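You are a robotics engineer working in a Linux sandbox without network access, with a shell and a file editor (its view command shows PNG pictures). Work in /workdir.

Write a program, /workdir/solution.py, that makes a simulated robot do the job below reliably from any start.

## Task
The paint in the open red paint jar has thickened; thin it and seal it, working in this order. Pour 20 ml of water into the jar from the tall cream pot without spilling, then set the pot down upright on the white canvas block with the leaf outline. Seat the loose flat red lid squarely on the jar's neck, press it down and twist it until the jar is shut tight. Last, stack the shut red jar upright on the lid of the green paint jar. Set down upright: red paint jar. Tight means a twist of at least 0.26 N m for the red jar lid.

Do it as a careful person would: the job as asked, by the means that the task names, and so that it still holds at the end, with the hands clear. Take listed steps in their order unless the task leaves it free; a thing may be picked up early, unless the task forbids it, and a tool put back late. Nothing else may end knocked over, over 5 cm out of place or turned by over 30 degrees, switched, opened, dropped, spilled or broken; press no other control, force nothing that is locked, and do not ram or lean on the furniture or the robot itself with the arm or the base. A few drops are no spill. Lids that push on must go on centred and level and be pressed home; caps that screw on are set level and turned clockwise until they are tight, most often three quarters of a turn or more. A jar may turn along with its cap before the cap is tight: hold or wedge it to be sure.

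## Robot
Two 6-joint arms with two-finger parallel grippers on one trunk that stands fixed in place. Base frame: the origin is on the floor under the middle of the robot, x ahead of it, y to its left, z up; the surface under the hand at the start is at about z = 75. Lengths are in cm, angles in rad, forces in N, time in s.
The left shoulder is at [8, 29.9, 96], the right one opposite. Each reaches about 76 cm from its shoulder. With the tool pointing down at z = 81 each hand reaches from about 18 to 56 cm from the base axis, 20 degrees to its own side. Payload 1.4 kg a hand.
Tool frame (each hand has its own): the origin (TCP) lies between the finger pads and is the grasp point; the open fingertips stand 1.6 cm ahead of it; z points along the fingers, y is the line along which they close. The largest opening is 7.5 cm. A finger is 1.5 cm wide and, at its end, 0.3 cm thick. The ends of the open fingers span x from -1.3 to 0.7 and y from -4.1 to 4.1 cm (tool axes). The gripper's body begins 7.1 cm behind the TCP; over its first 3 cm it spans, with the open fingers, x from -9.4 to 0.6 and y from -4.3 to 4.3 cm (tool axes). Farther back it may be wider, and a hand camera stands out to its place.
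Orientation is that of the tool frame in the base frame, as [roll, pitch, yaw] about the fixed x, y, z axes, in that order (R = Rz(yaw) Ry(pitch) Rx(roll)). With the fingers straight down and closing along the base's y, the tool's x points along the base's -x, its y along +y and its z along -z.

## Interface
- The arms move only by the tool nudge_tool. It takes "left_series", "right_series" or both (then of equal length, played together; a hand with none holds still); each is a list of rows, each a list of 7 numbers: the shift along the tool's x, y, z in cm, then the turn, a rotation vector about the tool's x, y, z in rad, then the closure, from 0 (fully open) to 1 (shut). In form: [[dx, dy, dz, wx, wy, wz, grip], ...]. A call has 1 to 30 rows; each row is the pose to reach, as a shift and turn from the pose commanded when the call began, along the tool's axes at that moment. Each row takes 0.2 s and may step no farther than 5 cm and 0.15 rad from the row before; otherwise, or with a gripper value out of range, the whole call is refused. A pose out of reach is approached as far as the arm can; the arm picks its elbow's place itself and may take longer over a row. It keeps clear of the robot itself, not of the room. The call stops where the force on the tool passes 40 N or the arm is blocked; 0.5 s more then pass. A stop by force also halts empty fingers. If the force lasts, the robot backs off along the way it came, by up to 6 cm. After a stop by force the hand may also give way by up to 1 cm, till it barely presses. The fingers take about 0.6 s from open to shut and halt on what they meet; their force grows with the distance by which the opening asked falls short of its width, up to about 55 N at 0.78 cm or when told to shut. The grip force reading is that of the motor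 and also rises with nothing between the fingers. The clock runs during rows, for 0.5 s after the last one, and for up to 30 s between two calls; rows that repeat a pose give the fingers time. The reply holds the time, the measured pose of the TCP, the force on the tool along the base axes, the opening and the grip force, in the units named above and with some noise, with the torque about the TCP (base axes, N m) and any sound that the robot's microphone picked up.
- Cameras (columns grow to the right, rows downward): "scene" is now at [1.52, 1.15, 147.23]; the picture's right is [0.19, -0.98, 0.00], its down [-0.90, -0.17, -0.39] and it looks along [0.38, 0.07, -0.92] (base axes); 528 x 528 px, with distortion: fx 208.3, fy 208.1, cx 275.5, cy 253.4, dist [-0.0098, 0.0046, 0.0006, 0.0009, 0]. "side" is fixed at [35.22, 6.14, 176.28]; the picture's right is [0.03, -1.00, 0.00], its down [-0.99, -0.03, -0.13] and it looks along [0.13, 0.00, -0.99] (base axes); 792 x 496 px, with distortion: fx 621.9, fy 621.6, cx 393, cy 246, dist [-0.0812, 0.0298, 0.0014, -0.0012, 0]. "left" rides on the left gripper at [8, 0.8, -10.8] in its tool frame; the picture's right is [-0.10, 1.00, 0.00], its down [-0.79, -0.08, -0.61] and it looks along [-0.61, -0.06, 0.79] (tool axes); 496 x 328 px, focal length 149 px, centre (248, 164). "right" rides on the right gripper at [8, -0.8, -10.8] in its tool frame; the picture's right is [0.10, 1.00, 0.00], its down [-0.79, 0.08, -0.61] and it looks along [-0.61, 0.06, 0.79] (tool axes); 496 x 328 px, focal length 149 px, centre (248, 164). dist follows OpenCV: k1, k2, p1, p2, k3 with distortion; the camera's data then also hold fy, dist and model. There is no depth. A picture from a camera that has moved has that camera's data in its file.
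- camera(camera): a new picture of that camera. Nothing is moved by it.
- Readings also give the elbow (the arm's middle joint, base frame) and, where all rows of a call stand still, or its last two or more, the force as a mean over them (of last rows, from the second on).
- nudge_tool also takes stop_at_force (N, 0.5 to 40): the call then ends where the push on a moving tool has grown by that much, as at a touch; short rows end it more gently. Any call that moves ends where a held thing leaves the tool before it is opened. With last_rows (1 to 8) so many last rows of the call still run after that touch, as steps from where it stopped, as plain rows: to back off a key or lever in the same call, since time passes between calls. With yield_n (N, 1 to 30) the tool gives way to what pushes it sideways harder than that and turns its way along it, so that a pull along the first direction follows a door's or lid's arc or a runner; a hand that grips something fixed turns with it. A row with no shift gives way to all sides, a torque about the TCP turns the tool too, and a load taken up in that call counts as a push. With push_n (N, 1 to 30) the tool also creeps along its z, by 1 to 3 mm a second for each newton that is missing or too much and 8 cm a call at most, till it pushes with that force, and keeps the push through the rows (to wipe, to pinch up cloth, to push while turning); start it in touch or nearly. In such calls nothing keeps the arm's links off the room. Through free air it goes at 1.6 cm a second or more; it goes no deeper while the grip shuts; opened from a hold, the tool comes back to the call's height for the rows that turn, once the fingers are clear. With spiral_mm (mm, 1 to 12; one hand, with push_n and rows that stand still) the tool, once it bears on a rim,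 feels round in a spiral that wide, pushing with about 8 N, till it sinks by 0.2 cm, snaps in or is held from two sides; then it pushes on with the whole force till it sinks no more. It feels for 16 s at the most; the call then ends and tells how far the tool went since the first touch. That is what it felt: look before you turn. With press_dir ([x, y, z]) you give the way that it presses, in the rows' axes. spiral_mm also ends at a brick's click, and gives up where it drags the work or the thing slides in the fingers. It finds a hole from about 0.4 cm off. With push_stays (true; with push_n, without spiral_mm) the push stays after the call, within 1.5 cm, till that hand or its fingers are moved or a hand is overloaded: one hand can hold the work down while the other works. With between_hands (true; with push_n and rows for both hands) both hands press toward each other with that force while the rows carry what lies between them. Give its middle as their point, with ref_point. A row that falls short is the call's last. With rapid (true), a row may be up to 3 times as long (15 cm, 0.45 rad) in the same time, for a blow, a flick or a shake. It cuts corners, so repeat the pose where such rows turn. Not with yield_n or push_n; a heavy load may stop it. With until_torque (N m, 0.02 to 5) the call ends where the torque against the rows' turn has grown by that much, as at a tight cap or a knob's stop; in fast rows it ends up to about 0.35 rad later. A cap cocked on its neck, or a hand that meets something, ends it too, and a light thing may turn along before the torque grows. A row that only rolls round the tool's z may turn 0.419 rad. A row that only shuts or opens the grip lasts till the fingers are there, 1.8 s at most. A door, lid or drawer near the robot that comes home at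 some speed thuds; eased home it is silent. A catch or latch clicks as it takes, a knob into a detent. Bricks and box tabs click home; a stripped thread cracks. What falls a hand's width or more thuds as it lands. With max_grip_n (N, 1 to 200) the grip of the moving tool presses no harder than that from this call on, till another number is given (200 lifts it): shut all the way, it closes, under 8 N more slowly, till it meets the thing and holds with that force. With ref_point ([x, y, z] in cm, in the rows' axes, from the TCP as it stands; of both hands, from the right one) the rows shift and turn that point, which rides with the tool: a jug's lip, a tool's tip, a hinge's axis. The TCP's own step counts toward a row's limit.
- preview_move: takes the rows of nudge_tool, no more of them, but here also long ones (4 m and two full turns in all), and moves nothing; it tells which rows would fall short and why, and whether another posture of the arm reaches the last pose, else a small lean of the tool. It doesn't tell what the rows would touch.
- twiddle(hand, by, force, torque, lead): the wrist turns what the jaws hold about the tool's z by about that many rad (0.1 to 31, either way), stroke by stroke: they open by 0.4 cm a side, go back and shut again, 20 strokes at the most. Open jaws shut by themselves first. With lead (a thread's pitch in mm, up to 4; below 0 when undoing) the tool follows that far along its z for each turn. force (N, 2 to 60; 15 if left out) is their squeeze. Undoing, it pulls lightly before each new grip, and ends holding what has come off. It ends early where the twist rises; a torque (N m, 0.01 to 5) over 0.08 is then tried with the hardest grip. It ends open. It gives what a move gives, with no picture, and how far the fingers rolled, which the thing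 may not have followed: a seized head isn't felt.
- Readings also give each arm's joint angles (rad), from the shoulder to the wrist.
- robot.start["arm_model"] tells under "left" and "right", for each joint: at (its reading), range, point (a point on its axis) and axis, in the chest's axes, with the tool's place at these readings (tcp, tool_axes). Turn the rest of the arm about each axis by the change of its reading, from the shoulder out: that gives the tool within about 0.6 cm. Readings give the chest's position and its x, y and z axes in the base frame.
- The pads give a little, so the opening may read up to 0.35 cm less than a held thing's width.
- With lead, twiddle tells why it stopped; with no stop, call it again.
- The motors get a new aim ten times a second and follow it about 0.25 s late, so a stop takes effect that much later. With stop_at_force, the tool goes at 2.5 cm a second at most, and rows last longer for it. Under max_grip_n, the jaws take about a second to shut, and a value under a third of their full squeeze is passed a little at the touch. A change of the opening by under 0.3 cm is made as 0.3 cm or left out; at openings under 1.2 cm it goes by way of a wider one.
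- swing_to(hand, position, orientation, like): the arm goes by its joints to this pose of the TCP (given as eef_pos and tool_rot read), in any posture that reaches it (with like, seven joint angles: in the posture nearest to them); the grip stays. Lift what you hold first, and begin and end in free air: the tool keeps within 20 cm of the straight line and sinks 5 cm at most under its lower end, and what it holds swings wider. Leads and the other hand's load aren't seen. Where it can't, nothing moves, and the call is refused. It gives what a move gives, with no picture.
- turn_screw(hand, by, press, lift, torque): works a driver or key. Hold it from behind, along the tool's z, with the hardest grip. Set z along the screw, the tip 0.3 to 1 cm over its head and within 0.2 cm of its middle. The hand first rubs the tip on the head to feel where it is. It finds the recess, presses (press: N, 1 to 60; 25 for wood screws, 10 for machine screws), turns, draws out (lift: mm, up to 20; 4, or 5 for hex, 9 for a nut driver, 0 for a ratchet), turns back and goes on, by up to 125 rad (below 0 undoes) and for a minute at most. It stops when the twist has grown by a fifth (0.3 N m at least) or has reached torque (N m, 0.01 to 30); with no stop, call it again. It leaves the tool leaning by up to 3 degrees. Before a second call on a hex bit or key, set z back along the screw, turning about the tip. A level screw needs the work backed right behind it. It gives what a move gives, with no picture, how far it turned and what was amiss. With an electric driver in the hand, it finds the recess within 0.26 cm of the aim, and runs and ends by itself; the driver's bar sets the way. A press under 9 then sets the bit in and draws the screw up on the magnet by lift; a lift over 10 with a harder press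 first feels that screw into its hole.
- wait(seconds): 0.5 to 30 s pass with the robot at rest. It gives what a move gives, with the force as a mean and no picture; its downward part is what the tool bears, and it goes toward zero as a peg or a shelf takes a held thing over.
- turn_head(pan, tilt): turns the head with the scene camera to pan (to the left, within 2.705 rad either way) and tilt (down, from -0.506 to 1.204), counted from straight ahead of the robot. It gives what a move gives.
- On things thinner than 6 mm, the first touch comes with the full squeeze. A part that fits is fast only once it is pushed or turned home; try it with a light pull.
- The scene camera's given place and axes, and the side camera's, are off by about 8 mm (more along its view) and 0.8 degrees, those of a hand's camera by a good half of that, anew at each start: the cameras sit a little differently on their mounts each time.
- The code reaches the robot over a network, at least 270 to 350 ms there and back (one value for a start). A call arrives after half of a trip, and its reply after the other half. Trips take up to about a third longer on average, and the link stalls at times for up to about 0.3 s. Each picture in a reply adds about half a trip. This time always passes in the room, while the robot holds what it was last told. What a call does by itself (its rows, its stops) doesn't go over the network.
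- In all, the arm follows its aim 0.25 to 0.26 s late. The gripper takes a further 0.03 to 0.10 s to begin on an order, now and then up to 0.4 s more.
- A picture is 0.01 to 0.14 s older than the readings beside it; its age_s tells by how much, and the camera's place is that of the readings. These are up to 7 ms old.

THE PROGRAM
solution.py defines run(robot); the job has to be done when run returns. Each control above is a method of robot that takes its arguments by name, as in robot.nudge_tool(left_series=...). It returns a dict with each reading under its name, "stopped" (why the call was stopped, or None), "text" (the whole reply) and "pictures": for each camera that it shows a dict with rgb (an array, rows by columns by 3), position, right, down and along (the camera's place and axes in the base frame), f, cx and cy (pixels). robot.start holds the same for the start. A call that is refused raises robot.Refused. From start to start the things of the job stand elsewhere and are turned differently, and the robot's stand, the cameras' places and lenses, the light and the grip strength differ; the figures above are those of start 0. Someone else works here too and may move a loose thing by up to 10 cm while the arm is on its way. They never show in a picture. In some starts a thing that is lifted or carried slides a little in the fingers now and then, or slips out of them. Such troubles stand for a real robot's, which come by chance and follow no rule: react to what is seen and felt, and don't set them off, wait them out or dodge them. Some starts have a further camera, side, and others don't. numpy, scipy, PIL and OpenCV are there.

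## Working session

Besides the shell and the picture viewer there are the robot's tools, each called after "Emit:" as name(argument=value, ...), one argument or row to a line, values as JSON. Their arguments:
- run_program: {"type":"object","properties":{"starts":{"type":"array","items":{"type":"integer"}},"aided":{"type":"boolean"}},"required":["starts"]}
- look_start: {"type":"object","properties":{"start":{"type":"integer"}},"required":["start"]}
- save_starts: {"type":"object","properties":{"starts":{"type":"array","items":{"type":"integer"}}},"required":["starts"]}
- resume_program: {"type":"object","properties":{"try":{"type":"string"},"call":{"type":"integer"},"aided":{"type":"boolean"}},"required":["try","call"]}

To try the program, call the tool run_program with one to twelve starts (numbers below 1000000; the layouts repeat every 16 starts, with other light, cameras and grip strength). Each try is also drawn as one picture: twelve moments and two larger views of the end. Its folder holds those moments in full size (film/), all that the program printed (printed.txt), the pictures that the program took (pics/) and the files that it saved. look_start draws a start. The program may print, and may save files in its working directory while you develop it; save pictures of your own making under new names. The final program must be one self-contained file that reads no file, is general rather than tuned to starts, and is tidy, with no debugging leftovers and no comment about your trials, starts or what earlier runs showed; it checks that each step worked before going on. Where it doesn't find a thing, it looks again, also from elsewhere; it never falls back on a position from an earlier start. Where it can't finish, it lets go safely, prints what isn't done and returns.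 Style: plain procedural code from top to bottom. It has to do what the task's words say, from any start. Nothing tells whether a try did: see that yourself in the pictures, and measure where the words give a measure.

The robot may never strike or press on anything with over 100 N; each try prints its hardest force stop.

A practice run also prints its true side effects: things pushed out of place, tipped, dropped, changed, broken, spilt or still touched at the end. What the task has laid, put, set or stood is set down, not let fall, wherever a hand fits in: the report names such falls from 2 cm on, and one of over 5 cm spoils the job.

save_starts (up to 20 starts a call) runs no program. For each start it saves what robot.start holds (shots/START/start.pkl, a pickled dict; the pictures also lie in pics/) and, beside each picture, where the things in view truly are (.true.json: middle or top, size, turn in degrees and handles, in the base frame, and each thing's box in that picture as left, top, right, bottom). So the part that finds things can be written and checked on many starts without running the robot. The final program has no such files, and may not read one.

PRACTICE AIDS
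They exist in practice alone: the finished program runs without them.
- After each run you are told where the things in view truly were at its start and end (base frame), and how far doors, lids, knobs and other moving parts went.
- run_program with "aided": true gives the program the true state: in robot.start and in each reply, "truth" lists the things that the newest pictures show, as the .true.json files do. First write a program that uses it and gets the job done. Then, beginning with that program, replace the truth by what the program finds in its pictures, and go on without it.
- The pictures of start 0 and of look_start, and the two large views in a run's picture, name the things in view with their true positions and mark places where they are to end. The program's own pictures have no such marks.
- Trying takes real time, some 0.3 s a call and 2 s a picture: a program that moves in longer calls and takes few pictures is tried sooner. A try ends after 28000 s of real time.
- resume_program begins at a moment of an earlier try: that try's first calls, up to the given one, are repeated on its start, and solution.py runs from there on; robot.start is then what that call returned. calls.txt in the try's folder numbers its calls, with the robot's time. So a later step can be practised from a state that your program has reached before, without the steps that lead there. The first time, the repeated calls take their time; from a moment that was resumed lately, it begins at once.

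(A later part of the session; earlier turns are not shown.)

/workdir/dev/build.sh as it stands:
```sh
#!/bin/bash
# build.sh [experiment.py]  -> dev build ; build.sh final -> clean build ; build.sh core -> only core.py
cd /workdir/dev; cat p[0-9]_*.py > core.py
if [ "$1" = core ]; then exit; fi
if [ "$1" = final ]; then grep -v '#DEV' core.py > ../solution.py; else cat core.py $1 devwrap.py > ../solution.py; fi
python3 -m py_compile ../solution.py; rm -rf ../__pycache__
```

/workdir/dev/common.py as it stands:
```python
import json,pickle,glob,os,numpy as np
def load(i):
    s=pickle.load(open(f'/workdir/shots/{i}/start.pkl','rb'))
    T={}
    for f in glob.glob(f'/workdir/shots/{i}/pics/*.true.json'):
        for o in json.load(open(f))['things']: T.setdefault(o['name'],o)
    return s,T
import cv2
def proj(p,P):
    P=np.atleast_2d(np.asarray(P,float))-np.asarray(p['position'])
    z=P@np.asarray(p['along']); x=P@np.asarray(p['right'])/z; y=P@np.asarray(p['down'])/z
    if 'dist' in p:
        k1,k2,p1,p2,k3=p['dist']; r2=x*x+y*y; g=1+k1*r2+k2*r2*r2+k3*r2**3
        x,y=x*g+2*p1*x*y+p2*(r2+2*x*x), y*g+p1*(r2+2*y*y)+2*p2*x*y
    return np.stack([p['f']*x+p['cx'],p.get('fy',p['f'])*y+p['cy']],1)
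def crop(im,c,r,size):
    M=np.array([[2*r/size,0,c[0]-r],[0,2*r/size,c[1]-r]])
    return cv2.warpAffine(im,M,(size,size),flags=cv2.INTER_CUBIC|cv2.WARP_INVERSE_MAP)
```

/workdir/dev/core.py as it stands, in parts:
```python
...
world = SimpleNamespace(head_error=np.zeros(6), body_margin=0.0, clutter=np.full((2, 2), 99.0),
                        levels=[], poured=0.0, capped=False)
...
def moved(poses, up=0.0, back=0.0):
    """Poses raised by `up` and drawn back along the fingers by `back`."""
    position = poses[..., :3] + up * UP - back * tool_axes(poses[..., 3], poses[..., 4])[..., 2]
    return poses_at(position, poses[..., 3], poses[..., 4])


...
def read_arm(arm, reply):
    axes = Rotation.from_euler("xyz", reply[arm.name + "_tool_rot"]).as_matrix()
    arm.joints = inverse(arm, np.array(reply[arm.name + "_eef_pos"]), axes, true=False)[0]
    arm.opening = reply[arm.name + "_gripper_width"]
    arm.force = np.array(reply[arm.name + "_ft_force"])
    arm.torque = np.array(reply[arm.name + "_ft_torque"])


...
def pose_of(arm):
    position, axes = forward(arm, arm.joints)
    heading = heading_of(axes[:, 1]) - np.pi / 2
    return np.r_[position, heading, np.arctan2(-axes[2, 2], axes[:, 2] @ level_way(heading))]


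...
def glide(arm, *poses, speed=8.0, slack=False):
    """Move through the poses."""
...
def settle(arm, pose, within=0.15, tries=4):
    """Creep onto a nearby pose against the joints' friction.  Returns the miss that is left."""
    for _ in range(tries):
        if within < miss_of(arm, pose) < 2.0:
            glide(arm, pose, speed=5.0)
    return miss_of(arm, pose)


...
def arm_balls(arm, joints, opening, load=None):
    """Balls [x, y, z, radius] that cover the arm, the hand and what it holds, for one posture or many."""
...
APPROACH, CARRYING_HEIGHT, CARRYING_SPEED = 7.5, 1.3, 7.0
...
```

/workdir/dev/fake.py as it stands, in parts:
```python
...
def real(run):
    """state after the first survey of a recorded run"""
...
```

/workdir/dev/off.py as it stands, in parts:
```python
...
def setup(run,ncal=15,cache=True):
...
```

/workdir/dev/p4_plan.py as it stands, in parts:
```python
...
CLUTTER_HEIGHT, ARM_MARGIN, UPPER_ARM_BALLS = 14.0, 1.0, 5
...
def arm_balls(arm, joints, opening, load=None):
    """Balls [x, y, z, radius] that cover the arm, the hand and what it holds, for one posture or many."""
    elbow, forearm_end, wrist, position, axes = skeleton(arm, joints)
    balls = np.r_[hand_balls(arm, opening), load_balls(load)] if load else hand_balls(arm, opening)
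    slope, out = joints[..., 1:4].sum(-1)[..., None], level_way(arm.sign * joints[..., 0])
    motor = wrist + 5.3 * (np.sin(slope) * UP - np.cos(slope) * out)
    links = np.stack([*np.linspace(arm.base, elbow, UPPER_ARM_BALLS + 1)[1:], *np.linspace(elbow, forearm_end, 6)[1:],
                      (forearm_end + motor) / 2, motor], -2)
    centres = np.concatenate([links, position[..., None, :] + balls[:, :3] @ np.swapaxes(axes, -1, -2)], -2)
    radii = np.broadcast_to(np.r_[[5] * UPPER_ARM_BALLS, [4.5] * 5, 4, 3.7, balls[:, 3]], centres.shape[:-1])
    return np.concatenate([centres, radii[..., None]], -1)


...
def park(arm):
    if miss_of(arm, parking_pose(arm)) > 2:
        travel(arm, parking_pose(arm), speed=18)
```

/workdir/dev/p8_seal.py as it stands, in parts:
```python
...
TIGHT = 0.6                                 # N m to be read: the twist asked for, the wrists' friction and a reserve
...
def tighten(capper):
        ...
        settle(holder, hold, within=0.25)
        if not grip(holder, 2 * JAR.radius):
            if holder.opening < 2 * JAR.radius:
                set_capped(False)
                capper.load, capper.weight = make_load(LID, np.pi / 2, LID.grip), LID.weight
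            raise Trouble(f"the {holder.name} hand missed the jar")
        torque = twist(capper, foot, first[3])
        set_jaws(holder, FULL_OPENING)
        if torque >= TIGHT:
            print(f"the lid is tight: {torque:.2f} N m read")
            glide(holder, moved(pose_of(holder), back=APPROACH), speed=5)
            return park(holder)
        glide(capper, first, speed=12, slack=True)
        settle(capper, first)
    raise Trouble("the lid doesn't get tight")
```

View /workdir/runs/087_start1001/film.png

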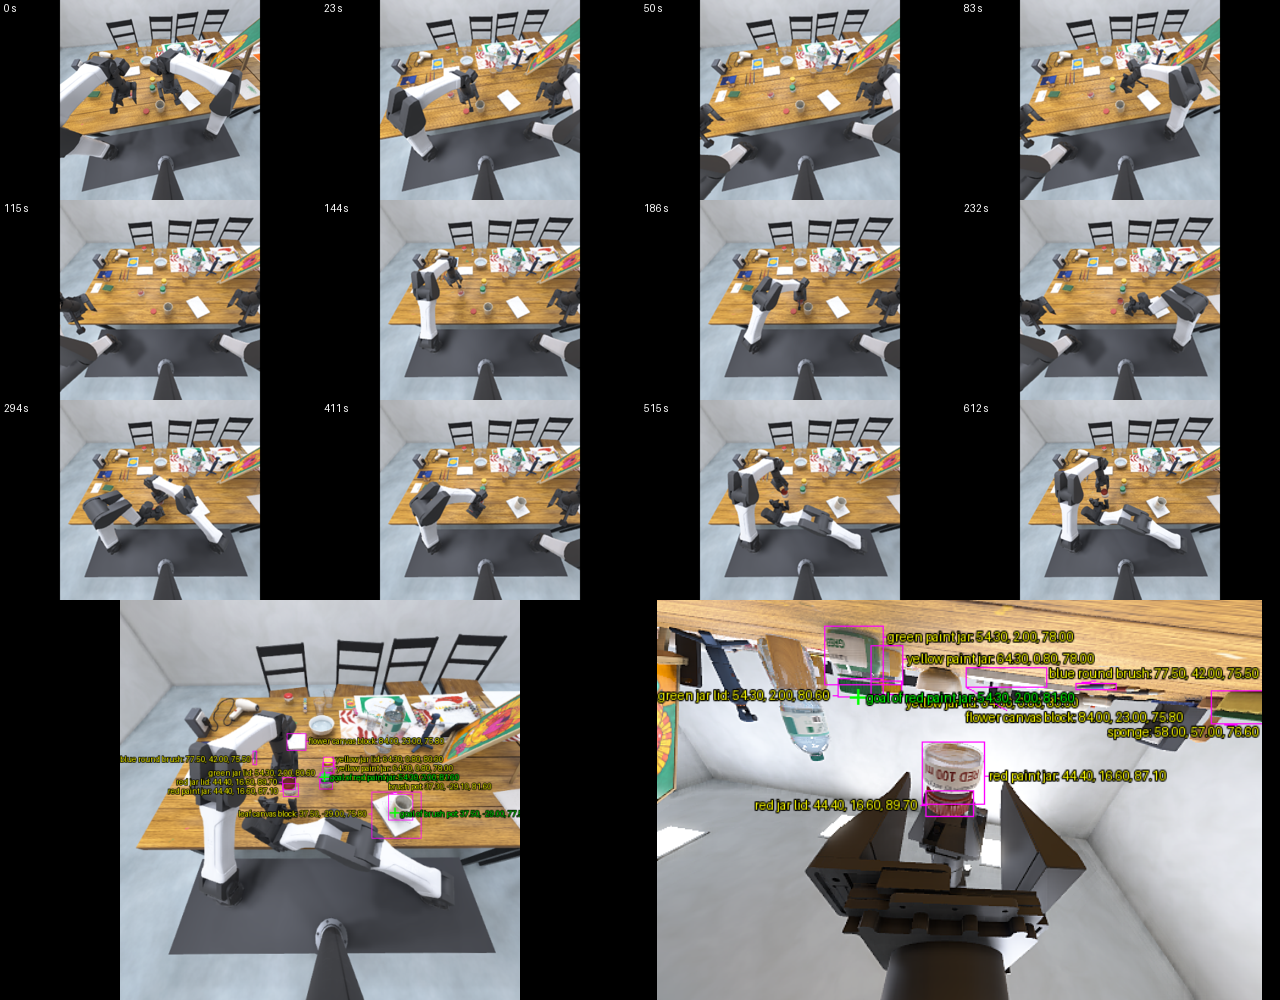

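```bash
cd /workdir/dev && ./build.sh core && cat > t114.py <<'E'
from off import *
import sys
D,V,T=setup('087_start1001')
A,B=world.right,world.left
print('offsets',A.offsets,A.sag,B.offsets,B.sag)
def gaps(qa,qb,true=True):
    a=arm_balls(A,qa,7.5); b=arm_balls(B,qb,5)
    G=cdist(a[:,:3],b[:,:3])-a[:,3,None]-b[:,3]
    G2=np.where((a[:,3:]>1.5)|(b[:,3]>1.5),G,99)
    return round(G2.min(),2),np.unravel_index(G2.argmin(),G.shape)
for k in range(234,293):
    e=D['log'][k-1]; r=e['reply']
    if e['name']=='camera' or e['name']=='wait' or isinstance(r,tuple): continue
    for a in world.arms: read_arm(a,r)
    g=gaps(A.joints,B.joints)
    oa,ob=(A.offsets,A.sag),(B.offsets,B.sag); A.offsets=B.offsets=np.zeros(6); A.sag=B.sag=0
    g0=gaps(A.joints,B.joints); (A.offsets,A.sag),(B.offsets,B.sag)=oa,ob
    print(k,list(e['kw'])[0][:1],pose_of(A),pose_of(B),'true',g[0],[int(x) for x in g[1]],'read',g0[0],[int(x) for x in g0[1]])
E
python3 t114.py
```

```text
calibration: 91 pairs of pictures agree within 0.52 px
offsets [-0.04  0.02 -0.    0.09  0.03 -0.03] -0.007335633751393677 [ 0.04 -0.01  0.01 -0.05 -0.04 -0.03] 0.04641765142672719
234 l [ 22.07 -44.08  98.49  -0.7    1.24] [41.61  2.59 82.12 -2.35  1.57] true 34.48 [2, 7] read 35.96 [40, 10]
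235 r [ 22.07 -44.08  98.49  -0.7    1.24] [41.61  2.59 82.12 -2.35  1.56] true 34.49 [2, 7] read 35.98 [40, 10]
236 l [ 22.07 -44.08  98.49  -0.7    1.24] [41.65  2.54 83.59 -2.35  1.57] true 34.46 [2, 7] read 35.8 [40, 11]
237 l [ 22.07 -44.08  98.5   -0.7    1.24] [43.62  8.11 87.18 -1.01  1.58] true 39.81 [3, 4] read 40.9 [3, 4]
238 l [ 22.07 -44.08  98.51  -0.7    1.24] [44.84 13.78 90.41  0.4   1.56] true 44.45 [0, 69] read 45.5 [3, 3]
239 l [ 22.07 -44.08  98.51  -0.7    1.24] [45.04 14.68 91.01  0.63  1.56] true 44.39 [0, 69] read 45.8 [0, 69]
240 l [ 22.07 -44.08  98.51  -0.7    1.24] [44.89 14.39 90.93  0.63  1.57] true 44.17 [0, 69] read 45.58 [0, 69]
241 r [37.46 15.67 86.3  -0.17  0.11] [44.87 14.39 90.93  0.63  1.57] true 4.6 [11, 1] read 2.09 [11, 1]
242 r [40.46 15.32 86.25 -0.17  0.1 ] [44.87 14.39 90.93  0.63  1.57] true 5.97 [49, 69] read 4.16 [11, 2]
243 r [44.97 14.56 86.05 -0.18  0.1 ] [44.86 14.39 90.93  0.63  1.57] true 2.62 [52, 32] read 3.81 [48, 61]
244 r [44.92 14.5  85.45 -0.17  0.1 ] [44.86 14.39 90.93  0.63  1.57] true 2.79 [52, 32] read 4.15 [48, 61]
245 r [44.74 14.33 85.09 -0.17  0.11] [44.86 14.39 90.93  0.63  1.57] true 2.94 [52, 32] read 4.45 [48, 61]
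246 r [44.92 14.43 86.13 -0.17  0.1 ] [44.85 14.39 90.93  0.63  1.57] true 2.66 [52, 32] read 3.78 [48, 61]
247 r [44.89 14.62 86.07 -0.18  0.1 ] [44.85 14.39 90.93  0.63  1.57] true 2.73 [52, 32] read 3.92 [48, 61]
248 r [44.83 14.49 85.96 -0.19  0.1 ] [44.88 14.53 90.9   0.63  1.57] true 2.72 [52, 32] read 3.9 [48, 61]
249 l [44.85 14.5  86.   -0.19  0.1 ] [44.9  14.53 90.95  0.49  1.58] true 3.16 [52, 32] read 4.26 [48, 61]
251 l [44.85 14.46 86.   -0.19  0.1 ] [44.91 14.51 90.95  0.36  1.57] true 3.59 [52, 32] read 4.23 [50, 69]
253 l [44.85 14.48 86.01 -0.19  0.1 ] [44.91 14.54 90.97  0.22  1.57] true 4.07 [52, 32] read 4.18 [50, 69]
255 l [44.86 14.48 86.01 -0.19  0.1 ] [44.92 14.54 90.97  0.07  1.57] true 4.45 [11, 69] read 3.95 [51, 69]
257 l [44.85 14.48 86.01 -0.19  0.1 ] [44.9  14.55 90.97 -0.07  1.57] true 4.09 [11, 69] read 3.88 [51, 69]
259 l [44.85 14.49 86.01 -0.19  0.1 ] [44.9  14.52 90.97 -0.2   1.57] true 4.06 [11, 69] read 3.88 [52, 69]
261 l [44.85 14.48 85.98 -0.19  0.1 ] [44.93 14.54 90.9  -0.35  1.57] true 4.2 [11, 69] read 3.69 [52, 69]
263 l [44.85 14.48 85.98 -0.19  0.1 ] [44.95 14.54 90.9  -0.48  1.57] true 4.51 [50, 33] read 3.83 [52, 69]
265 l [44.86 14.48 85.99 -0.19  0.1 ] [44.95 14.54 90.91 -0.63  1.57] true 4.0 [50, 33] read 4.0 [48, 69]
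267 l [44.88 14.49 86.01 -0.19  0.1 ] [45.   14.53 90.94 -0.76  1.57] true 3.56 [50, 33] read 4.07 [48, 69]
269 l [44.91 14.47 85.99 -0.19  0.1 ] [44.99 14.54 90.92 -0.77  1.57] true 3.51 [50, 33] read 4.09 [48, 69]
270 r [44.94 14.51 85.97 -0.19  0.1 ] [44.99 14.54 90.92 -0.77  1.57] true 3.48 [50, 33] read 4.09 [48, 69]
271 l [44.94 14.5  85.94 -0.19  0.1 ] [45.09 14.46 91.03  0.62  1.57] true 2.86 [52, 32] read 4.02 [48, 61]
272 l [44.94 14.5  85.94 -0.19  0.1 ] [44.79 14.48 90.96  0.63  1.57] true 2.55 [52, 32] read 3.77 [48, 61]
273 r [44.92 14.44 85.92 -0.19  0.09] [44.81 14.65 90.93  0.63  1.57] true 2.6 [52, 32] read 3.8 [48, 61]
274 l [44.94 14.44 85.92 -0.19  0.09] [44.85 14.52 90.94  0.51  1.57] true 3.04 [52, 32] read 4.17 [48, 61]
276 l [44.91 14.39 85.95 -0.2   0.09] [44.86 14.44 90.93  0.38  1.58] true 3.5 [52, 32] read 4.48 [50, 69]
278 l [44.92 14.29 85.92 -0.2   0.09] [44.86 14.38 90.91  0.33  1.58] true 3.6 [52, 32] read 4.33 [50, 69]
280 l [44.91 14.2  85.96 -0.2   0.09] [44.92 14.25 90.93  0.28  1.58] true 3.89 [52, 32] read 4.4 [50, 69]
282 l [44.9  14.13 85.98 -0.21  0.09] [44.86 14.21 91.    0.22  1.57] true 4.0 [52, 32] read 4.35 [50, 69]
284 l [44.9  14.1  86.02 -0.21  0.09] [44.88 14.18 91.01  0.16  1.58] true 4.25 [52, 32] read 4.32 [51, 69]
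286 l [44.9  14.06 86.01 -0.21  0.09] [44.89 14.16 91.    0.11  1.57] true 4.41 [52, 32] read 4.19 [51, 69]
288 l [44.9  14.04 86.   -0.21  0.09] [44.83 14.16 90.96  0.12  1.58] true 4.34 [52, 32] read 4.15 [51, 69]
289 r [44.94 14.44 85.71 -0.19  0.1 ] [44.86 14.28 90.95  0.08  1.57] true 4.51 [52, 32] read 4.23 [51, 69]
290 r [38.6  15.9  86.37 -0.18  0.1 ] [44.86 14.26 90.96  0.08  1.57] true 3.84 [11, 2] read 1.58 [11, 2]
291 l [38.59 15.9  86.39 -0.18  0.1 ] [44.79 14.42 91.11  0.06  1.58] true 3.78 [11, 2] read 1.52 [11, 2]
292 l [38.58 15.91 86.41 -0.18  0.1 ] [44.79 14.45 91.1   0.06  1.58] true 3.73 [11, 2] read 1.48 [11, 2]
```

```bash
cd /workdir/runs && ls | wc -l; grep -l "fell short\|other arm" */printed.txt; echo; grep -h "would meet" */printed.txt | cut -c1-200 | head -30; cd ../dev; cat p7_pour.py; cat p5_hand.py
```

```text
253
032_start103/printed.txt
057_start305/printed.txt
060_start496/printed.txt
060_start517/printed.txt
063_start720/printed.txt
079_start625/printed.txt
082_start809/printed.txt
085_start809/printed.txt
087_start1001/printed.txt

#140   [140] left hand out of reach, approached as far as the arm can : row 3 (row 3: the arm would meet the robot's body; short by 0.8 cm and 0.017 rad)
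#63   [63] right hand out of reach, approached as far as the arm can : row 6 (row 6: the arm would meet the robot's body; short by 1.2 cm and 0.017 rad)
#97   [97] left hand out of reach, approached as far as the arm can : row 29 (row 29: the arm would meet the other arm; short by 0.5 cm and 0.017 rad)
#100   [100] left hand out of reach, approached as far as the arm can : row 8 (row 8: the arm would meet the robot's body; short by 0.5 cm and 0.0 rad)
#120   [120] left hand out of reach, approached as far as the arm can : row 4 (row 4: the arm would meet the robot's body; short by 0.8 cm and 0.0 rad)
#199   [199] left hand out of reach, approached as far as the arm can : row 3 (row 3: the arm would meet the robot's body; short by 0.7 cm and 0.0 rad)
#81   [81] left hand out of reach, approached as far as the arm can : row 7 (row 7: the arm would meet the robot's body; short by 0.4 cm and 0.0 rad)
(-12, 0, 0) right hand would fall short: row 21, 22, 23, 24 (row 21: the arm would meet the other arm; short by 0.5 cm and 0.0 rad; no clear posture reaches the last pose from here; it does with the t
(-12, 0, 3) right hand would fall short: row 16, 17, 18, 19, 20, 21, 22, 23, 24 (row 16: the arm would meet the other arm; short by 0.8 cm and 0.0 rad; no clear posture reaches the last pose from here
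(-12, 4, 1) right hand would fall short: row 14, 15, 16, 17, 18, 19, 20, 21, 22, 23, 24 (row 14: the arm would meet the other arm; short by 0.7 cm and 0.0 rad; no clear posture reaches the last pose f
(-10, 0, 8) right hand would fall short: row 12, 13, 14, 15, 16, 17, 18, 19, 20, 21, 22, 23, 24 (row 12: the arm would meet the other arm; short by 0.4 cm and 0.0 rad; no clear posture reaches the las
[36.07, 18.38, 87.9] ['right hand out of reach, approached as far as the arm can: row 2 (row 2: the arm would meet the other arm; short by 0.5 cm and 0.0 rad)', "right joints allow a turn about the to
[36.07, 18.38, 87.9] ['right hand out of reach, approached as far as the arm can: row 2 (row 2: the arm would meet the other arm; short by 0.4 cm and 0.0 rad)', "right joints allow a turn about the to
[36.06, 18.39, 87.9] ['right hand out of reach, approached as far as the arm can: row 1 (row 1: the arm would meet the other arm; short by 0.3 cm and 0.0 rad)', "right joints allow a turn about the to
[36.05, 18.39, 87.91] ['right hand out of reach, approached as far as the arm can: row 2 (row 2: the arm would meet the other arm; short by 0.5 cm and 0.0 rad)', "right joints allow a turn about the t
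[36.04, 18.39, 87.91] ['right hand out of reach, approached as far as the arm can: row 2 (row 2: the arm would meet the other arm; short by 0.5 cm and 0.0 rad)', "right joints allow a turn about the t
[36.03, 18.39, 87.92] ['right hand out of reach, approached as far as the arm can: row 2 (row 2: the arm would meet the other arm; short by 0.5 cm and 0.0 rad)', "right joints allow a turn about the t
[36.03, 18.39, 87.92] ['right hand out of reach, approached as far as the arm can: row 2 (row 2: the arm would meet the other arm; short by 0.5 cm and 0.0 rad)', "right joints allow a turn about the t
[36.02, 18.41, 87.94] ['right hand out of reach, approached as far as the arm can: row 2 (row 2: the arm would meet the other arm; short by 0.6 cm and 0.0 rad)', "right joints allow a turn about the t
#290   [290] right hand out of reach, approached as far as the arm can : row 9 (row 9: the arm would meet the other arm; short by 0.7 cm and 0.0 rad)
#291   [291] left hand out of reach, approached as far as the arm can : row 2 (row 2: the arm would meet the other arm; short by 0.4 cm and 0.035 rad)
#292   [292] left hand out of reach, approached as far as the arm can : row 2 (row 2: the arm would meet the other arm; short by 0.5 cm and 0.052 rad)


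# ---------------------------------------------------------------- pouring

TILTS = np.array([0.0, 0.3, 0.6, 0.9, 1.1, 1.3, 1.47])
LAST_TILT = 1.6                             # about where the pot runs dry
MOUTH = 2.1                                 # the outer radius of the jar's rim


def pouring_poses(load, foot, heading, swing, tilt, gap=0.0):
    """Poses that tip the pot over the jar at `foot`, till its wall is `gap` off the near rim and its lip mid-mouth."""
    tilt = np.asarray(tilt, float)
    heading = heading - swing * np.interp(tilt, (0, 0.9), (1, 0))
    gap, overhang = gap + np.interp(tilt, (0, 1.1), (1.4, 0)), np.interp(tilt, (0, 1.1), (5.7, 2.15))
    ahead = overhang * np.sin(tilt) - gap * np.cos(tilt) - MOUTH
    up = overhang * np.cos(tilt) + gap * np.sin(tilt) + JAR.height
    lip = foot + ahead[..., None] * level_way(heading) + up[..., None] * UP
    in_hand = load.foot + np.array([POT.radius, 0, POT.height]) @ tool_axes(0, load.pitch)
    return poses_at(lip - tool_axes(heading, load.pitch + tilt) @ in_hand, heading, load.pitch + tilt)


def watching_pose(arm, foot, side, others):
    """A pose from which the camera looks level at the jar from that side, clear of the other arm's balls, or None."""
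    distance, height, askew, pitch = choices((15, 18, 21, 24), (4.0, 5.5), (-0.75, -0.55, 0.55, 0.75), (0.5, 0.65, 0.8))
    eyes = foot + distance[:, None] * level_way(side) + height[:, None] * UP
    poses = poses_at(eyes - tool_axes(side + np.pi + askew, pitch) @ arm.mount[0], side + np.pi + askew, pitch)
    scores = merits(arm, poses[:, None], solids(JAR) + [solid(foot, JAR.height, JAR.radius + 1)], 0.0, others=others)
    lines = np.linspace(foot + 2 * UP + 2.5 * AROUND[::12, None], eyes, 12)
    clear = np.min([gap_to(body, lines) for body in solids(JAR, POT)], (0, 1, 2)) > 0.3
    usable = clear & (scores > 1.2) & (poses[:, 2] > TABLE + 3.3)
    scores = usable * (scores + 4 - distance * np.cos(askew) / 6 - height / 10)
    return poses[scores.argmax()] if scores.max() > 0 else None


def pouring_plan(pourer, load, foot, bare):
    """How to pour into the jar at `foot` while the other hand watches, from near heading `bare` if given; or None."""
    headings, swings = choices(HEADINGS, (-0.8, -0.4, 0.0, 0.4, 0.8))
    poses = pouring_poses(load, foot, headings[:, None], swings[:, None], TILTS)
    scores = merits(pourer, poses, solids(JAR, POT), load.width, load) - 0.1 * abs(swings)
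    for n in np.argsort(-scores)[:min(4, (scores > 1.0).sum())]:
        sweep = joints_for(pourer, pouring_poses(load, foot, headings[n], swings[n], np.r_[TILTS, LAST_TILT]))[0]
        others = arm_balls(pourer, sweep, load.width, load) + (0, 0, 0, ARM_MARGIN + 0.8 + world.body_margin)
        sides = headings[n] + np.array([0.7, -0.7, 0.95, -0.95, 0.5, -0.5])
        if bare is not None:
            askew = abs(wrapped(sides - bare))
            sides = sides[np.argsort(askew)][:(askew < 0.55).sum()]
        for side in sides:
            watching = watching_pose(mate_of(pourer), foot, side, others)
            if watching is not None:
                return SimpleNamespace(pourer=pourer, load=load, foot=foot, heading=headings[n], swing=swings[n],
                                       side=side, watching=watching)
    return None


def work_spots(capper):
    """Bare spots for the jar, those first that suit both the hand that will cap it and the other one."""
    spots = bare_spots(JAR)
    misfit = (abs(length(spots[:, :2] - capper.base[:2]) - 41)
              + abs(length(spots[:, :2] - mate_of(capper).base[:2]) - 47))
    return spots[np.argsort(misfit)[:80]]


def canvas_places():
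    """Places on the canvas for the pot, the middle first."""
    along, across = choices((0, -1.5, 1.5, -3, 3), (0, -1.3, 1.3))
    return CANVAS.foot + np.c_[along, across, np.full(len(along), CANVAS.height)] @ about(2, CANVAS.yaw).T


def plan_pouring():
    """Choose the hand and grip for the pot and the place and turn for the jar, as it stands if that will do."""
    options, spots = [], work_spots(nearest_arms(LID.foot)[0])
    for arm in world.arms:
        for pitch in POT.pitches[:3]:
            load = make_load(POT, pitch, POT.grip)
            taking, leaving = handholds(arm, load, [POT.foot])[0], handholds(arm, load, canvas_places(), leaving=True)
            score = taking.max() + max(leaving.max(), 0) - pitch - length(CANVAS.foot - arm.base) / 100
            if taking.max() > 0.8:
                options += [(score + bonus, arm, load, HEADINGS[taking.argmax()], feet, bare)
                            for bonus, feet, bare in ((1.0, [JAR.foot], JAR.yaw), (0.0, spots, None))]
    for _, arm, load, taking, feet, bare in sorted(options, key=lambda option: -option[0]):
        for foot in feet:
            plan = pouring_plan(arm, load, foot, bare)
            if plan:
                plan.taking, plan.ready = taking, bare is not None
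                return plan
    raise Trouble("no way to pour from the pot into the jar")
# ---------------------------------------------------------------- taking things and setting them down

APPROACH, CARRYING_HEIGHT, CARRYING_SPEED = 7.5, 1.3, 7.0


def lookout(arm, thing, near):
    """A pose close to `near` from which the hand's camera looks down on a thing with nothing in between."""
    top, load, spread = thing.foot + thing.height * UP, arm.load, np.hypot(*thing.half)
    heading, back, rise, pitch = choices(np.r_[HEADINGS, near[3]], (-6, -3, 0, 4, 8), (4, 6, 8) if load else (6, 8),
                                         [load.pitch] if load else (0.8, 1.0, 1.3, np.pi / 2))
    places = top + (rise[:, None] + spread) * UP - back[:, None] * level_way(heading)
    poses = placing_pose(load, places, heading) if load else poses_at(places, heading, pitch)
    axes = tool_axes(heading, pitch)
    eyes = poses[:, :3] + axes @ arm.mount[0]
    flatness = np.maximum(0.8 - np.arctan2(eyes[:, 2] - top[2], length(eyes[:, :2] - top[:2])), 0)
    costs = (2 * abs(wrapped(heading - near[3])) + abs(pitch - near[4]) + 0.2 * length(eyes - top)
             + (3 if load else 4 + 20 * flatness) * flatness)
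    lowest = thing.foot + UP if thing is JAR and not load else top
    nearest = lowest + (thing.radius + spread) * level_way(heading_of(eyes - top))
    middle, edge = [((point - eyes)[:, None] @ axes @ arm.mount[1])[:, 0] for point in (top, nearest)]
    usable = np.flatnonzero((middle[:, 1] < -(0.1 + 0.02 * spread) * middle[:, 2]) & (edge[:, 1] > -1.03 * edge[:, 2]))
    for n in usable[np.argsort(costs[usable])]:
        lines = np.linspace(top + outline(thing.radius, thing.half, thing.yaw)[0][::4], eyes[n], 20)[1:]
        screens = solids(thing) + ([solid(places[n], load.thing.height, load.thing.radius)] if load else [])
        hidden = np.min([gap_to(body, lines) for body in screens], (0, 1)) < 0.2
        if (hidden.mean() < (0.4 if thing is CANVAS else 0.1)
                and merits(arm, poses[n, None, None], solids(), arm.opening, load, mate_balls(arm))[0] > 0.8):
            return poses[n]
    raise Trouble(f"the {arm.name} hand can't get a look at the {thing.name}")


def sight(arm, thing, near=None):
    """Look closely at a thing and correct its place.  Returns the view."""
    if not mate_of(arm).load:
        park(mate_of(arm))
    near = np.r_[thing.foot, heading_of(thing.foot - arm.base), 1.0] if near is None else near
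    thing.doubts.append((thing.foot, 0.85))
    travel(arm, lookout(arm, thing, near), CARRYING_SPEED if arm.load else 14)
    pause()
    view = look(arm.name)
    steps = np.arange(-2, 3) if thing in (CANVAS, POT) else np.zeros(1)
    yaws, rises = thing.yaw + 0.05 * steps * (thing is CANVAS), 0.35 * steps * (thing is POT)
    fits = [(*locate(view, thing, thing.foot + rise * UP, 3.2, yaw), yaw) for yaw, rise in zip(yaws, rises)]
    foot, score, yaw = max(fits, key=lambda fit: fit[1])
    print(f"sight {thing.name} {foot} moved {foot - thing.foot} score {score:.2f}")  #DEV
    if score < (0.2 if thing.rims is RING else 0.33):
        raise Trouble(f"the {thing.name} isn't where it was")
    thing.doubts = [(place, trust) for place, trust in thing.doubts if not trust]
    thing.foot, thing.yaw = at_height(foot, thing.foot[2]), yaw
    return view


def check_still_there(arm, thing):
    """Make sure at the last moment that the hand's camera sees no bare wood where a thing should be."""
    view = look(arm.name)
    rim, outward = outline(thing.radius, thing.half, thing.yaw)
    places = thing.foot + min(thing.height, 1.6) * UP + np.linspace(0, rim - 1.3 * outward, 5)[1:]
    seen = colours_of(view.rgb)
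    share = sample(np.float32(seen.wood & (seen.bluer < 0.09)), project(view, places)).mean()
    print(f"wood on {thing.name} {share:.2f}")  #DEV
    if share > 0.12:
        raise Trouble(f"the {thing.name} isn't where it was")


def nearest_arms(place):
    return sorted(world.arms, key=lambda arm: length(place - arm.base))


def drawn_back(poses, share=1.0, slant=np.pi / 2):
    """Poses on the way by which the fingers come to a thing or leave it, along them but no steeper than `slant`."""
    way = tool_axes(poses[..., 3], np.minimum(poses[..., 4], slant))[..., 2]
    return poses_at(poses[..., :3] - share * APPROACH * way, poses[..., 3], poses[..., 4])


def placing_pose(load, foot, heading):
    """The pose in which a load stands upright at `foot`."""
    return poses_at(foot - tool_axes(heading, load.pitch) @ load.foot, heading, load.pitch)


def carried_foot(arm):
    position, axes = forward(arm, arm.joints)
    return position + axes @ arm.load.foot


def handholds(arm, load, feet, leaving=False):
    """Merits, by place and heading, of taking up a load that stands at one of `feet`, or of leaving it there."""
    thing, poses = load.thing, placing_pose(load, np.array(feet)[:, None], HEADINGS)
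    way = [drawn_back(poses, share, np.pi / 2 if leaving else thing.slant) for share in (0, 0.5, 1)]
    free = merits(arm, np.stack(way, 2), solids(thing), thing.opening)
    laden = merits(arm, moved(poses, up=2)[:, :, None], solids(thing), load.width, load if leaving else None)
    awkward = 0.1 * abs(wrapped(HEADINGS - heading_of(poses[..., :3] - arm.base)))
    return np.minimum(free, laden) + 0.2 - awkward


def pot_drop(arm):
    """How much lower than reckoned the hand's camera sees the held pot end: at the first strong edge down its wall."""
    view, drops, foot = look(arm.name), np.arange(-1.6, 3.5, 0.04), carried_foot(arm)
    ways = level_way(heading_of(view.position - foot) + np.linspace(-0.6, 0.6, 25))
    wall = foot + POT.radius * ways - drops[:, None, None] * UP
    blue = sample_finely(np.log(view.rgb[..., 2:] + np.float32(20)), project(view, wall))[..., 0]
    steps = abs(np.median(ndimage.gaussian_filter1d(blue, 3, axis=0, order=1), 1))
    first = drops[steps > np.clip(0.3 * steps.max(), 0.012, 0.02)].min(initial=drops[-1])
    print(f"pot drop {drops[np.argmax(steps * (abs(drops - first) < 0.5))]:.2f} score {100 * steps.max():.2f}")  #DEV
    return drops[np.argmax(steps * (abs(drops - first) < 0.5))]


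def check_hold(arm):
    """Make sure that the pot sits between the fingers as it did when it was gripped."""
    slide = pot_drop(arm) - arm.load.drop
    if slide > 0.4:
        arm.load.foot = arm.load.foot - slide * UP @ forward(arm, arm.joints)[1]
        raise Trouble(f"the pot has slid by {slide:.1f} cm between the fingers")


def pick_up(arm, load, heading):
    """Take a thing in the planned way and lift it a little."""
    thing = load.thing
    set_jaws(arm, thing.opening)
    sight(arm, thing, placing_pose(load, thing.foot, heading))
    grasp = placing_pose(load, thing.foot, heading)
    travel(arm, drawn_back(grasp, 1, thing.slant))
    if thing is not JAR:
        check_still_there(arm, thing)
    glide(arm, drawn_back(grasp, 0.6, thing.slant), speed=6)
    settle(arm, drawn_back(grasp, 0.6, thing.slant))
    glide(arm, grasp, speed=4)
    if settle(arm, grasp) > 0.8:
        raise Trouble(f"the {arm.name} hand didn't get to the {thing.name}")
    if not grip(arm, load.width):
        raise Trouble(f"the {arm.name} hand missed the {thing.name}")
    position, axes = forward(arm, arm.joints)
    load.foot, load.pitch = (thing.foot - position) @ axes * (1, 0, 1), pose_of(arm)[4]
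    arm.load, arm.weight = load, thing.weight
    load.drop = pot_drop(arm) if thing is POT else 0.0
    glide(arm, moved(pose_of(arm), up=CARRYING_HEIGHT), speed=3)
    if thing is POT:
        check_hold(arm)


def lands_at(arm, pose):
    """Lower the load to a pose and press lightly.  Returns whether something bears it there."""
    glide(arm, moved(pose, up=0.2), speed=2)
    settle(arm, moved(pose, up=0.2), within=0.25, tries=2)
    bear(arm, -3)
    print(f"set down {arm.load.thing.name}: {pose_of(arm) - pose}")  #DEV
    landed = pose_of(arm)[2] > pose[2] - 0.7
    bear(arm, 0 if landed else arm.load.thing.weight)
    return landed


def set_down(arm, foot, heading):
    """Stand what the hand holds at `foot`, let go and draw back."""
    thing, pose = arm.load.thing, placing_pose(arm.load, foot, heading)
    raised = foot[2] > TABLE + 1
    over = moved(pose, up=CARRYING_HEIGHT + 1.3 * raised)
    travel(arm, over, CARRYING_SPEED)
    settle(arm, over)
    if thing is POT and raised:
        check_still_there(arm, CANVAS)
    if not any(lands_at(arm, moved(pose, up=-0.8 * n)) for n in range(1 if raised else 5)):
        glide(arm, over, speed=4)
        raise Trouble(f"nothing took the weight of the {thing.name}")
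    arm.load, thing.foot = None, foot
    set_jaws(arm, thing.opening)
    glide(arm, *[drawn_back(pose_of(arm), share) for share in (0.5, 1)], speed=5)


def bare_spots(thing, gap=3.0):
    """Places on the table within reach where a thing can stand with that gap all round."""
    spots = plane_grid((10, -60), (70, 60), 2, TABLE).reshape(-1, 3)
    gaps = np.min([map_value(world.bare, spots), *(gap_to(body, spots + 0.5 * UP) for body in solids(thing))], 0)
    return spots[gaps > thing.radius + gap]


def best_move(thing, start, feet, yaw=None):
    """The best way to carry a thing from `start`, or from the hand that has it, to one of `feet`, or None.

    The first of `feet` is preferred, and with `yaw` a way that leaves the thing turned so.
    """
    holder, best = held(thing) if start is None else None, None
    for arm in [holder] if holder else world.arms:
        for load in [arm.load] if holder else [make_load(thing, pitch, thing.grip) for pitch in thing.pitches]:
            taking = np.full(len(HEADINGS), 2.0) if holder else handholds(arm, load, [start])[0]
            if taking.max() < 0:
                continue
            leaving = handholds(arm, load, feet, leaving=True) - 0.12 * length(feet - feet[0])[:, None]
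            scores = taking[:, None, None] + leaving + 2
            if yaw is not None:
                askew = abs(wrapped(thing.yaw + HEADINGS - HEADINGS[:, None] - yaw))
                scores = scores - np.maximum(askew - 0.2, 0)[:, None]
            scores[(taking < 0)[:, None, None] | (leaving < -5)] = -9
            i, n, j = np.unravel_index(scores.argmax(), scores.shape)
            if scores.max() > (best.score if best else -9):
                best = SimpleNamespace(score=scores.max(), arm=arm, load=load,
                                       taking=HEADINGS[i], foot=feet[n], leaving=HEADINGS[j])
    return best


def take_for(thing, feet, yaw=None):
    """Get a thing into a hand that can stand it at one of `feet`, if need be via a bare spot.  Returns the move."""
    start = None if held(thing) else thing.foot
    move = best_move(thing, start, np.array(feet), yaw)
    if not move:
        here, spots = pose_of(held(thing))[:3] if held(thing) else thing.foot, bare_spots(thing)
        for spot in spots[np.argsort(length(spots - at_height(here, TABLE)) + 0.5 * length(spots - feet[0]))[:120:2]]:
            if best_move(thing, start, spot[None]) and best_move(thing, spot, np.array(feet)):
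                bring(thing, [spot])
                move = best_move(thing, thing.foot, np.array(feet), yaw)
                break
    if not move:
        raise Trouble(f"no hand can bring the {thing.name} to {np.round(feet[0], 1)}")
    if not held(thing):
        pick_up(move.arm, move.load, move.taking)
    return move


def bring(thing, feet, yaw=None):
    """Stand a thing at one of `feet`.  Returns the arm that did it."""
    move = take_for(thing, feet, yaw)
    set_down(move.arm, move.foot, move.leaving)
    return move.arm
```

```bash
cd /workdir/dev && mkdir -p bak/pre088 && cp p[0-9]_*.py bak/pre088/ && python3 - <<'E'
import re
def sub(f,a,b):
    s=open(f).read(); assert s.count(a)==1,(f,a,s.count(a)); open(f,'w').write(s.replace(a,b))
sub('p8_seal.py','''        if torque >= TIGHT:
            print(f"the lid is tight: {torque:.2f} N m read")
            glide(holder, moved(pose_of(holder), back=APPROACH), speed=5)
            return park(holder)
        glide(capper, first, speed=12, slack=True)
        settle(capper, first)
''','''        glide(capper, first, speed=12, slack=True)
        settle(capper, first)
        if torque >= TIGHT:
            print(f"the lid is tight: {torque:.2f} N m read")
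            glide(holder, moved(hold, back=4.5), moved(hold, back=APPROACH), speed=5)
            return park(holder)
''')
sub('p4_plan.py','[5] * UPPER_ARM_BALLS','[7.5] * UPPER_ARM_BALLS')
E
./build.sh core; (timeout 560 python3 sim.py a:0 > s0.txt 2>&1 &) ; timeout 560 python3 sim.py 087_start1001 a:1 > s1.txt 2>&1; sleep 5; cat s0.txt s1.txt
```

```text
0:0 2s grips 6 gap -0.3 done 
Traceback (most recent call last):
  File "/workdir/dev/sim.py", line 83, in <module>
    for k in (range(16) if n=='a' else [n if '_' in n else int(n)]): one(k,int(s or 0))
                                                                     ~~~^^^^^^^^^^^^^^^
  File "/workdir/dev/sim.py", line 51, in one
    if isinstance(n,str): fake.real(n); n=int(n.split('start')[1])
                          ~~~~~~~~~^^^
  File "/workdir/dev/fake.py", line 37, in real
    chart_table(v); [search(v,t) for t in THINGS]; chart_clutter(v)
                     ~~~~~~^^^^^
  File "/workdir/dev/core.py", line 1059, in search
    foot, rim = locate(view, thing, points[n], 1.5, yaws[n])
                ~~~~~~^^^^^^^^^^^^^^^^^^^^^^^^^^^^^^^^^^^^^^
  File "/workdir/dev/sim.py", line 31, in locate
    return at_height(TRUE[t.name]+ST.rng.normal(0,.25,3),guess[2]),1-abs(yaw-TRUE['cyaw'])*(t is CANVAS)
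                     ~~~~^^^^^^^^
KeyError: 'red lid'
```

```bash
cd /workdir/dev && cat fake.py; timeout 500 python3 sim.py a:1 > s1.txt 2>&1; cat s0.txt s1.txt
```

```text
import core,pickle,json,glob,numpy as np
from core import *
np.set_printoptions(precision=2,suppress=True,linewidth=200)
NAMES=dict(zip([t.name for t in THINGS],('red jar lid','red paint jar','brush pot','green paint jar','leaf canvas block')))
def layout(n):
    S=pickle.load(open(f'/workdir/shots/{n}/start.pkl','rb')); T={}
    for f in glob.glob(f'/workdir/shots/{n}/pics/*.true.json'):
        d=json.load(open(f)); d=d if isinstance(d,list) else d.get('things',d)
        for o in d: T[o['name']]=o
    world.left,world.right=world.arms=[make_arm(n,S) for n in('left','right')]
    for a in world.arms: a.joints=a.aim=joints_for(a,parking_pose(a))[0]
    for t in THINGS: t.foot=at_height(T[NAMES[t.name]]['centre'],75)
    CANVAS.yaw=np.radians(T['leaf canvas block']['yaw']); JAR.yaw=np.radians(T['red paint jar']['yaw']+90)
    return S,T
import os
def charts(n):
    """table/clutter charts from a recorded run of the same layout, or a plain table"""
    import off,ds
    r=[r for r in ds.RUNS[:-1] if int(r.split('start')[1])%16==n]
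    f=f'cache/chart{n}.pkl'
    if not os.path.exists(f):
        D,V,T=off.setup(r[0] if r else ds.RUNS[3 if n==13 else 6]); v=V[0]
        for a in world.arms: read_arm(a,D['log'][v.call-2]['reply'])
        for t in THINGS: t.foot=None
        chart_table(v); [search(v,t) for t in THINGS]; chart_clutter(v)
        pickle.dump((world.table,world.clutter,world.bare),open(f,'wb'))
    world.table,world.clutter,world.bare=pickle.load(open(f,'rb')); world.head_error=np.zeros(6)
def real(run):
    """state after the first survey of a recorded run"""
    import off
    set_capped(False)
    D,V,T=off.setup(run); f=f'cache/real_{run}.pkl'
    v=[v for v in V if not v.arm][1]
    for a in world.arms: read_arm(a,D['log'][v.call-2]['reply']); a.aim=a.joints
    if not os.path.exists(f):
        for t in THINGS: t.foot=None; t.doubts=[]
        chart_table(v); [search(v,t) for t in THINGS]; chart_clutter(v)
        pickle.dump((world.table,world.clutter,world.bare,[(t.foot,t.yaw) for t in THINGS]),open(f,'wb'))
    world.table,world.clutter,world.bare,P=pickle.load(open(f,'rb'))
    for t,(foot,yaw) in zip(THINGS,P): t.foot,t.yaw=foot,yaw
    JAR.yaw=np.radians(v.truth['red paint jar']['yaw']+90)
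    return v
0:0 2s grips 6 gap -0.3 done 
1:0 4s grips 5 gap -0.3 done 
2:0 2s grips 6 gap -0.3 done 
3:0 3s grips 6 gap -0.3 done 
4:0 2s grips 6 gap -0.3 done 
5:0 2s grips 6 gap -0.3 done 
6:0 1s grips 5 gap -0.3 done 
7:0 2s grips 6 gap -0.3 done 
8:0 2s grips 5 gap -0.3 done 
9:0 2s grips 6 gap -0.3 done 
10:0 3s grips 6 gap -0.3 done 
11:0 3s grips 6 gap -0.3 done 
12:0 2s grips 5 gap -0.3 done 
13:0 2s grips 5 gap -0.3 done 
14:0 2s grips 6 gap -0.3 done 
15:0 2s grips 6 gap -0.3 done 
0:1 2s grips 6 gap -0.3 done 
1:1 3s grips 5 gap -0.3 done 
2:1 2s grips 6 gap -0.3 done 
3:1 2s grips 6 gap -0.3 done 
4:1 3s grips 6 gap -0.3 done 
5:1 2s grips 6 gap -0.3 done 
6:1 1s grips 5 gap -0.3 done 
7:1 2s grips 6 gap -0.3 done 
8:1 1s grips 5 gap -0.3 done 
9:1 2s grips 7 gap -0.3 done 
10:1 2s grips 6 gap -0.3 done 
11:1 2s grips 6 gap -0.3 done 
12:1 2s grips 5 gap -0.3 done 
13:1 1s grips 5 gap -0.3 done 
14:1 2s grips 6 gap -0.3 done 
15:1 2s grips 6 gap -0.3 done 
```

```bash
cd /workdir/dev && python3 -c "
import fake; fake.real('087_start1001')" && python3 sim.py -v 087_start1001 087_start1001:1 | grep -v "^sight\|^set down\|^tilt\|^touch\|^level\|^pot \|^turned\|^lid in" | cut -c1-150; (python3 sim.py a:100 a:101 a:200 > s0.txt 2>&1 &) ; python3 sim.py a:2 a:102 a:103 a:201 > s1.txt 2>&1; sleep 3; cat s0.txt s1.txt | grep -v "gap -0.3 done $" | cut -c1-400
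```

```text
1001:0 6s grips 6 gap -0.3 sight leaf canvas [ 36.52 -30.89  75.  ] moved [-0.1   0.12  0.  ] score 1.00
plan right p0.55 [42  2 75] False h 2.09 sw 0.4 side 2.79 bare 0.72
  grip l 6.0 p1.30 at [51.44 21.13]
plan right p0.55 [42.12  1.94 75.  ] True h 2.09 sw 0.4 side 2.59 bare 2.51
  grip r 7.1 p0.55 at [33.09 -4.27]
poured 20 ml
  grip l 5.1 p1.57 at [33.25  8.54]
twisted: [ 0. -0. -0.  0.  0.] T [0.01 0.01 0.03] F [1.2 0.4 1. ]
meeting [45.13 13.97 84.  ] [45.13 13.97 85.7   0.    0.1 ]
  grip r 6.0 p0.10 at [45.13 13.97]
  grip r 6.0 p0.10 at [45.13 13.97]
the lid is tight: 0.80 N m read
  grip l 6.0 p0.80 at [46.08 14.39]
stacked off by [0.09 0.03 6.3 ]
done lid[33.3   8.27] jar[51.33 20.67] pot[32.94 -4.08] jar[53.71 -0.17] vas[ 36.67 -31.  ]
1001:1 2s grips 6 gap -0.3 sight leaf canvas [ 38.15 -32.94  75.  ] moved [-0.43  0.57  0.  ] score 1.00
plan right p0.55 [42  2 75] False h 2.09 sw 0.4 side 2.79 bare 0.71
  grip l 6.0 p1.30 at [52.35 18.91]
plan right p0.55 [41.77  1.75 75.  ] True h 2.09 sw 0.4 side 2.79 bare 2.71
  grip r 7.1 p0.55 at [34.2  -6.12]
poured 20 ml
  grip l 5.1 p1.57 at [34.03  6.08]
twisted: [0. 0. 0. 0. 0.] T [0.01 0.01 0.03] F [1.2 0.4 1. ]
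meeting [44.98 14.02 84.  ] [44.98 14.02 85.7   0.52  0.1 ]
  grip r 6.0 p0.10 at [44.98 14.02]
  grip r 6.0 p0.10 at [44.98 14.02]
the lid is tight: 0.80 N m read
  grip r 6.0 p0.80 at [45.99 13.94]
stacked off by [-0.32  0.05  6.3 ]
done lid[34.11  6.13] jar[51.89 18.89] pot[34.01 -6.23] jar[54.69 -1.9 ] vas[ 38.29 -33.07]
12:101 1s grips 0 gap 9.0 the right hand can't get a look at the leaf canvas | not done: pouring 20 ml of water into the red jar; standing the pot on the leaf canvas; sh lid[34.81 -1.66] jar[51.82  2.08] pot[ 30.37 -19.29] jar[ 40.78 -23.32] vas[ 17.76 -35.66]
12:103 1s grips 0 gap 9.0 the right hand can't get a look at the leaf canvas | not done: pouring 20 ml of water into the red jar; standing the pot on the leaf canvas; sh lid[ 29.01 -10.63] jar[38.   -5.98] pot[ 18.49 -25.46] jar[ 26.73 -32.99] vas[  1.28 -32.26]
0:201 18s grips 6 gap -0.3 no hand can bring the red lid to [38  4 75] | done lid[55.99 11.82] jar[51.66 33.7 ] pot[49.19 10.94] jar[62.04 13.79] vas[ 42.35 -13.49]
4:201 18s grips 0 gap 4.0 no hand can bring the red jar to [34 -4 75] | no hand can bring the red jar to [34 -2 75] | not done: pouring 20 ml of water into the red jar; standing the pot on the leaf canvas; sh lid[40.69  2.64] jar[54.34 -6.39] pot[49.62 -0.35] jar[61.34 -6.23] vas[ 49.86 -31.97]
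```

```bash
cd /workdir/dev && ./build.sh x0.py && echo built
```

```text
built
```

Emit:
run_program(
  starts=[1001,809,1017],
  aided=true,
)

```text
start 1001: the program ran to its end; ended at 739 s after 360 calls; force stops 0; side effects: none; picture: runs/088_start1001/film.png
truly, at the start (base frame, cm): brush pot middle [33.3, -2.4, 80.0], turned 160.0 degrees; red paint jar middle [51.6, 23.0, 78.0], turned -49.0 degrees; leaf canvas block middle [37.5, -29.0, 75.8], turned -156.0 degrees; green paint jar middle [54.3, 2.0, 78.0], turned -45.0 degrees; red jar lid middle [33.3, 10.0, 75.7], turned 180.0 degrees; green jar lid middle [54.3, 2.0, 80.6], turned -45.0 degrees; yellow jar lid middle [64.3, 0.8, 80.6], turned -36.0 degrees
truly, at the end (base frame, cm): brush pot middle [37.5, -28.9, 81.6], turned 126.0 degrees; red paint jar middle [54.2, 1.7, 84.3], turned -81.0 degrees; leaf canvas block middle [37.5, -29.0, 75.8], turned -156.0 degrees; green paint jar middle [54.3, 2.0, 78.0], turned -45.0 degrees
truly, parts that move: bottle side tripod leg turns from 0 (shut) to 72 (open) degrees: -0 at the start, -0 to -0 on the way, -0 at the end
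#186 poured 20 ml
#316 the lid is tight: 0.68 N m read
#360 done

start 809: the program ran to its end; ended at 643 s after 301 calls; force stops 0; side effects: none; picture: runs/088_start809/film.png
truly, at the start (base frame, cm): brush pot middle [33.3, -2.4, 80.0], turned 160.0 degrees; red paint jar middle [51.6, 23.0, 78.0], turned -49.0 degrees; leaf canvas block middle [37.5, -29.0, 75.8], turned -156.0 degrees; green paint jar middle [54.3, 2.0, 78.0], turned -45.0 degrees; red jar lid middle [33.3, 10.0, 75.7], turned 180.0 degrees; green jar lid middle [54.3, 2.0, 80.6], turned -45.0 degrees; yellow jar lid middle [64.3, 0.8, 80.6], turned -36.0 degrees
truly, at the end (base frame, cm): brush pot middle [37.2, -29.2, 81.6], turned 124.0 degrees; red paint jar middle [53.7, 1.6, 84.3], turned 117.0 degrees; leaf canvas block middle [37.5, -29.0, 75.8], turned -156.0 degrees; green paint jar middle [54.3, 2.0, 78.0], turned -45.0 degrees
truly, parts that move: bottle side tripod leg turns from 0 (shut) to 72 (open) degrees: -0 at the start, -0 to -0 on the way, -0 at the end
#157 poured 19 ml
#263 the lid is tight: 0.88 N m read
#301 done

start 1017: the program ran to its end; ended at 696 s after 333 calls; force stops 0; side effects: none; picture: runs/088_start1017/film.png
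truly, at the start (base frame, cm): brush pot middle [33.3, -2.4, 80.0], turned 161.0 degrees; red paint jar middle [51.6, 23.0, 78.0], turned -49.0 degrees; leaf canvas block middle [37.5, -29.0, 75.8], turned -156.0 degrees; green paint jar middle [54.3, 2.0, 78.0], turned -45.0 degrees; red jar lid middle [33.3, 10.0, 75.7], turned -180.0 degrees; green jar lid middle [54.3, 2.0, 80.6], turned -45.0 degrees; yellow jar lid middle [64.3, 0.8, 80.6], turned -36.0 degrees
truly, at the end (base frame, cm): brush pot middle [37.9, -29.0, 81.6], turned 126.0 degrees; red paint jar middle [54.6, 2.3, 84.3], turned 130.0 degrees; leaf canvas block middle [37.5, -29.0, 75.8], turned -156.0 degrees; green paint jar middle [54.3, 2.0, 78.0], turned -45.0 degrees
truly, parts that move: bottle side tripod leg turns from 0 (shut) to 72 (open) degrees: -0 at the start, -0 to -0 on the way, -0 at the end
#170 poured 21 ml
#289 the lid is tight: 0.75 N m read
#333 done
```

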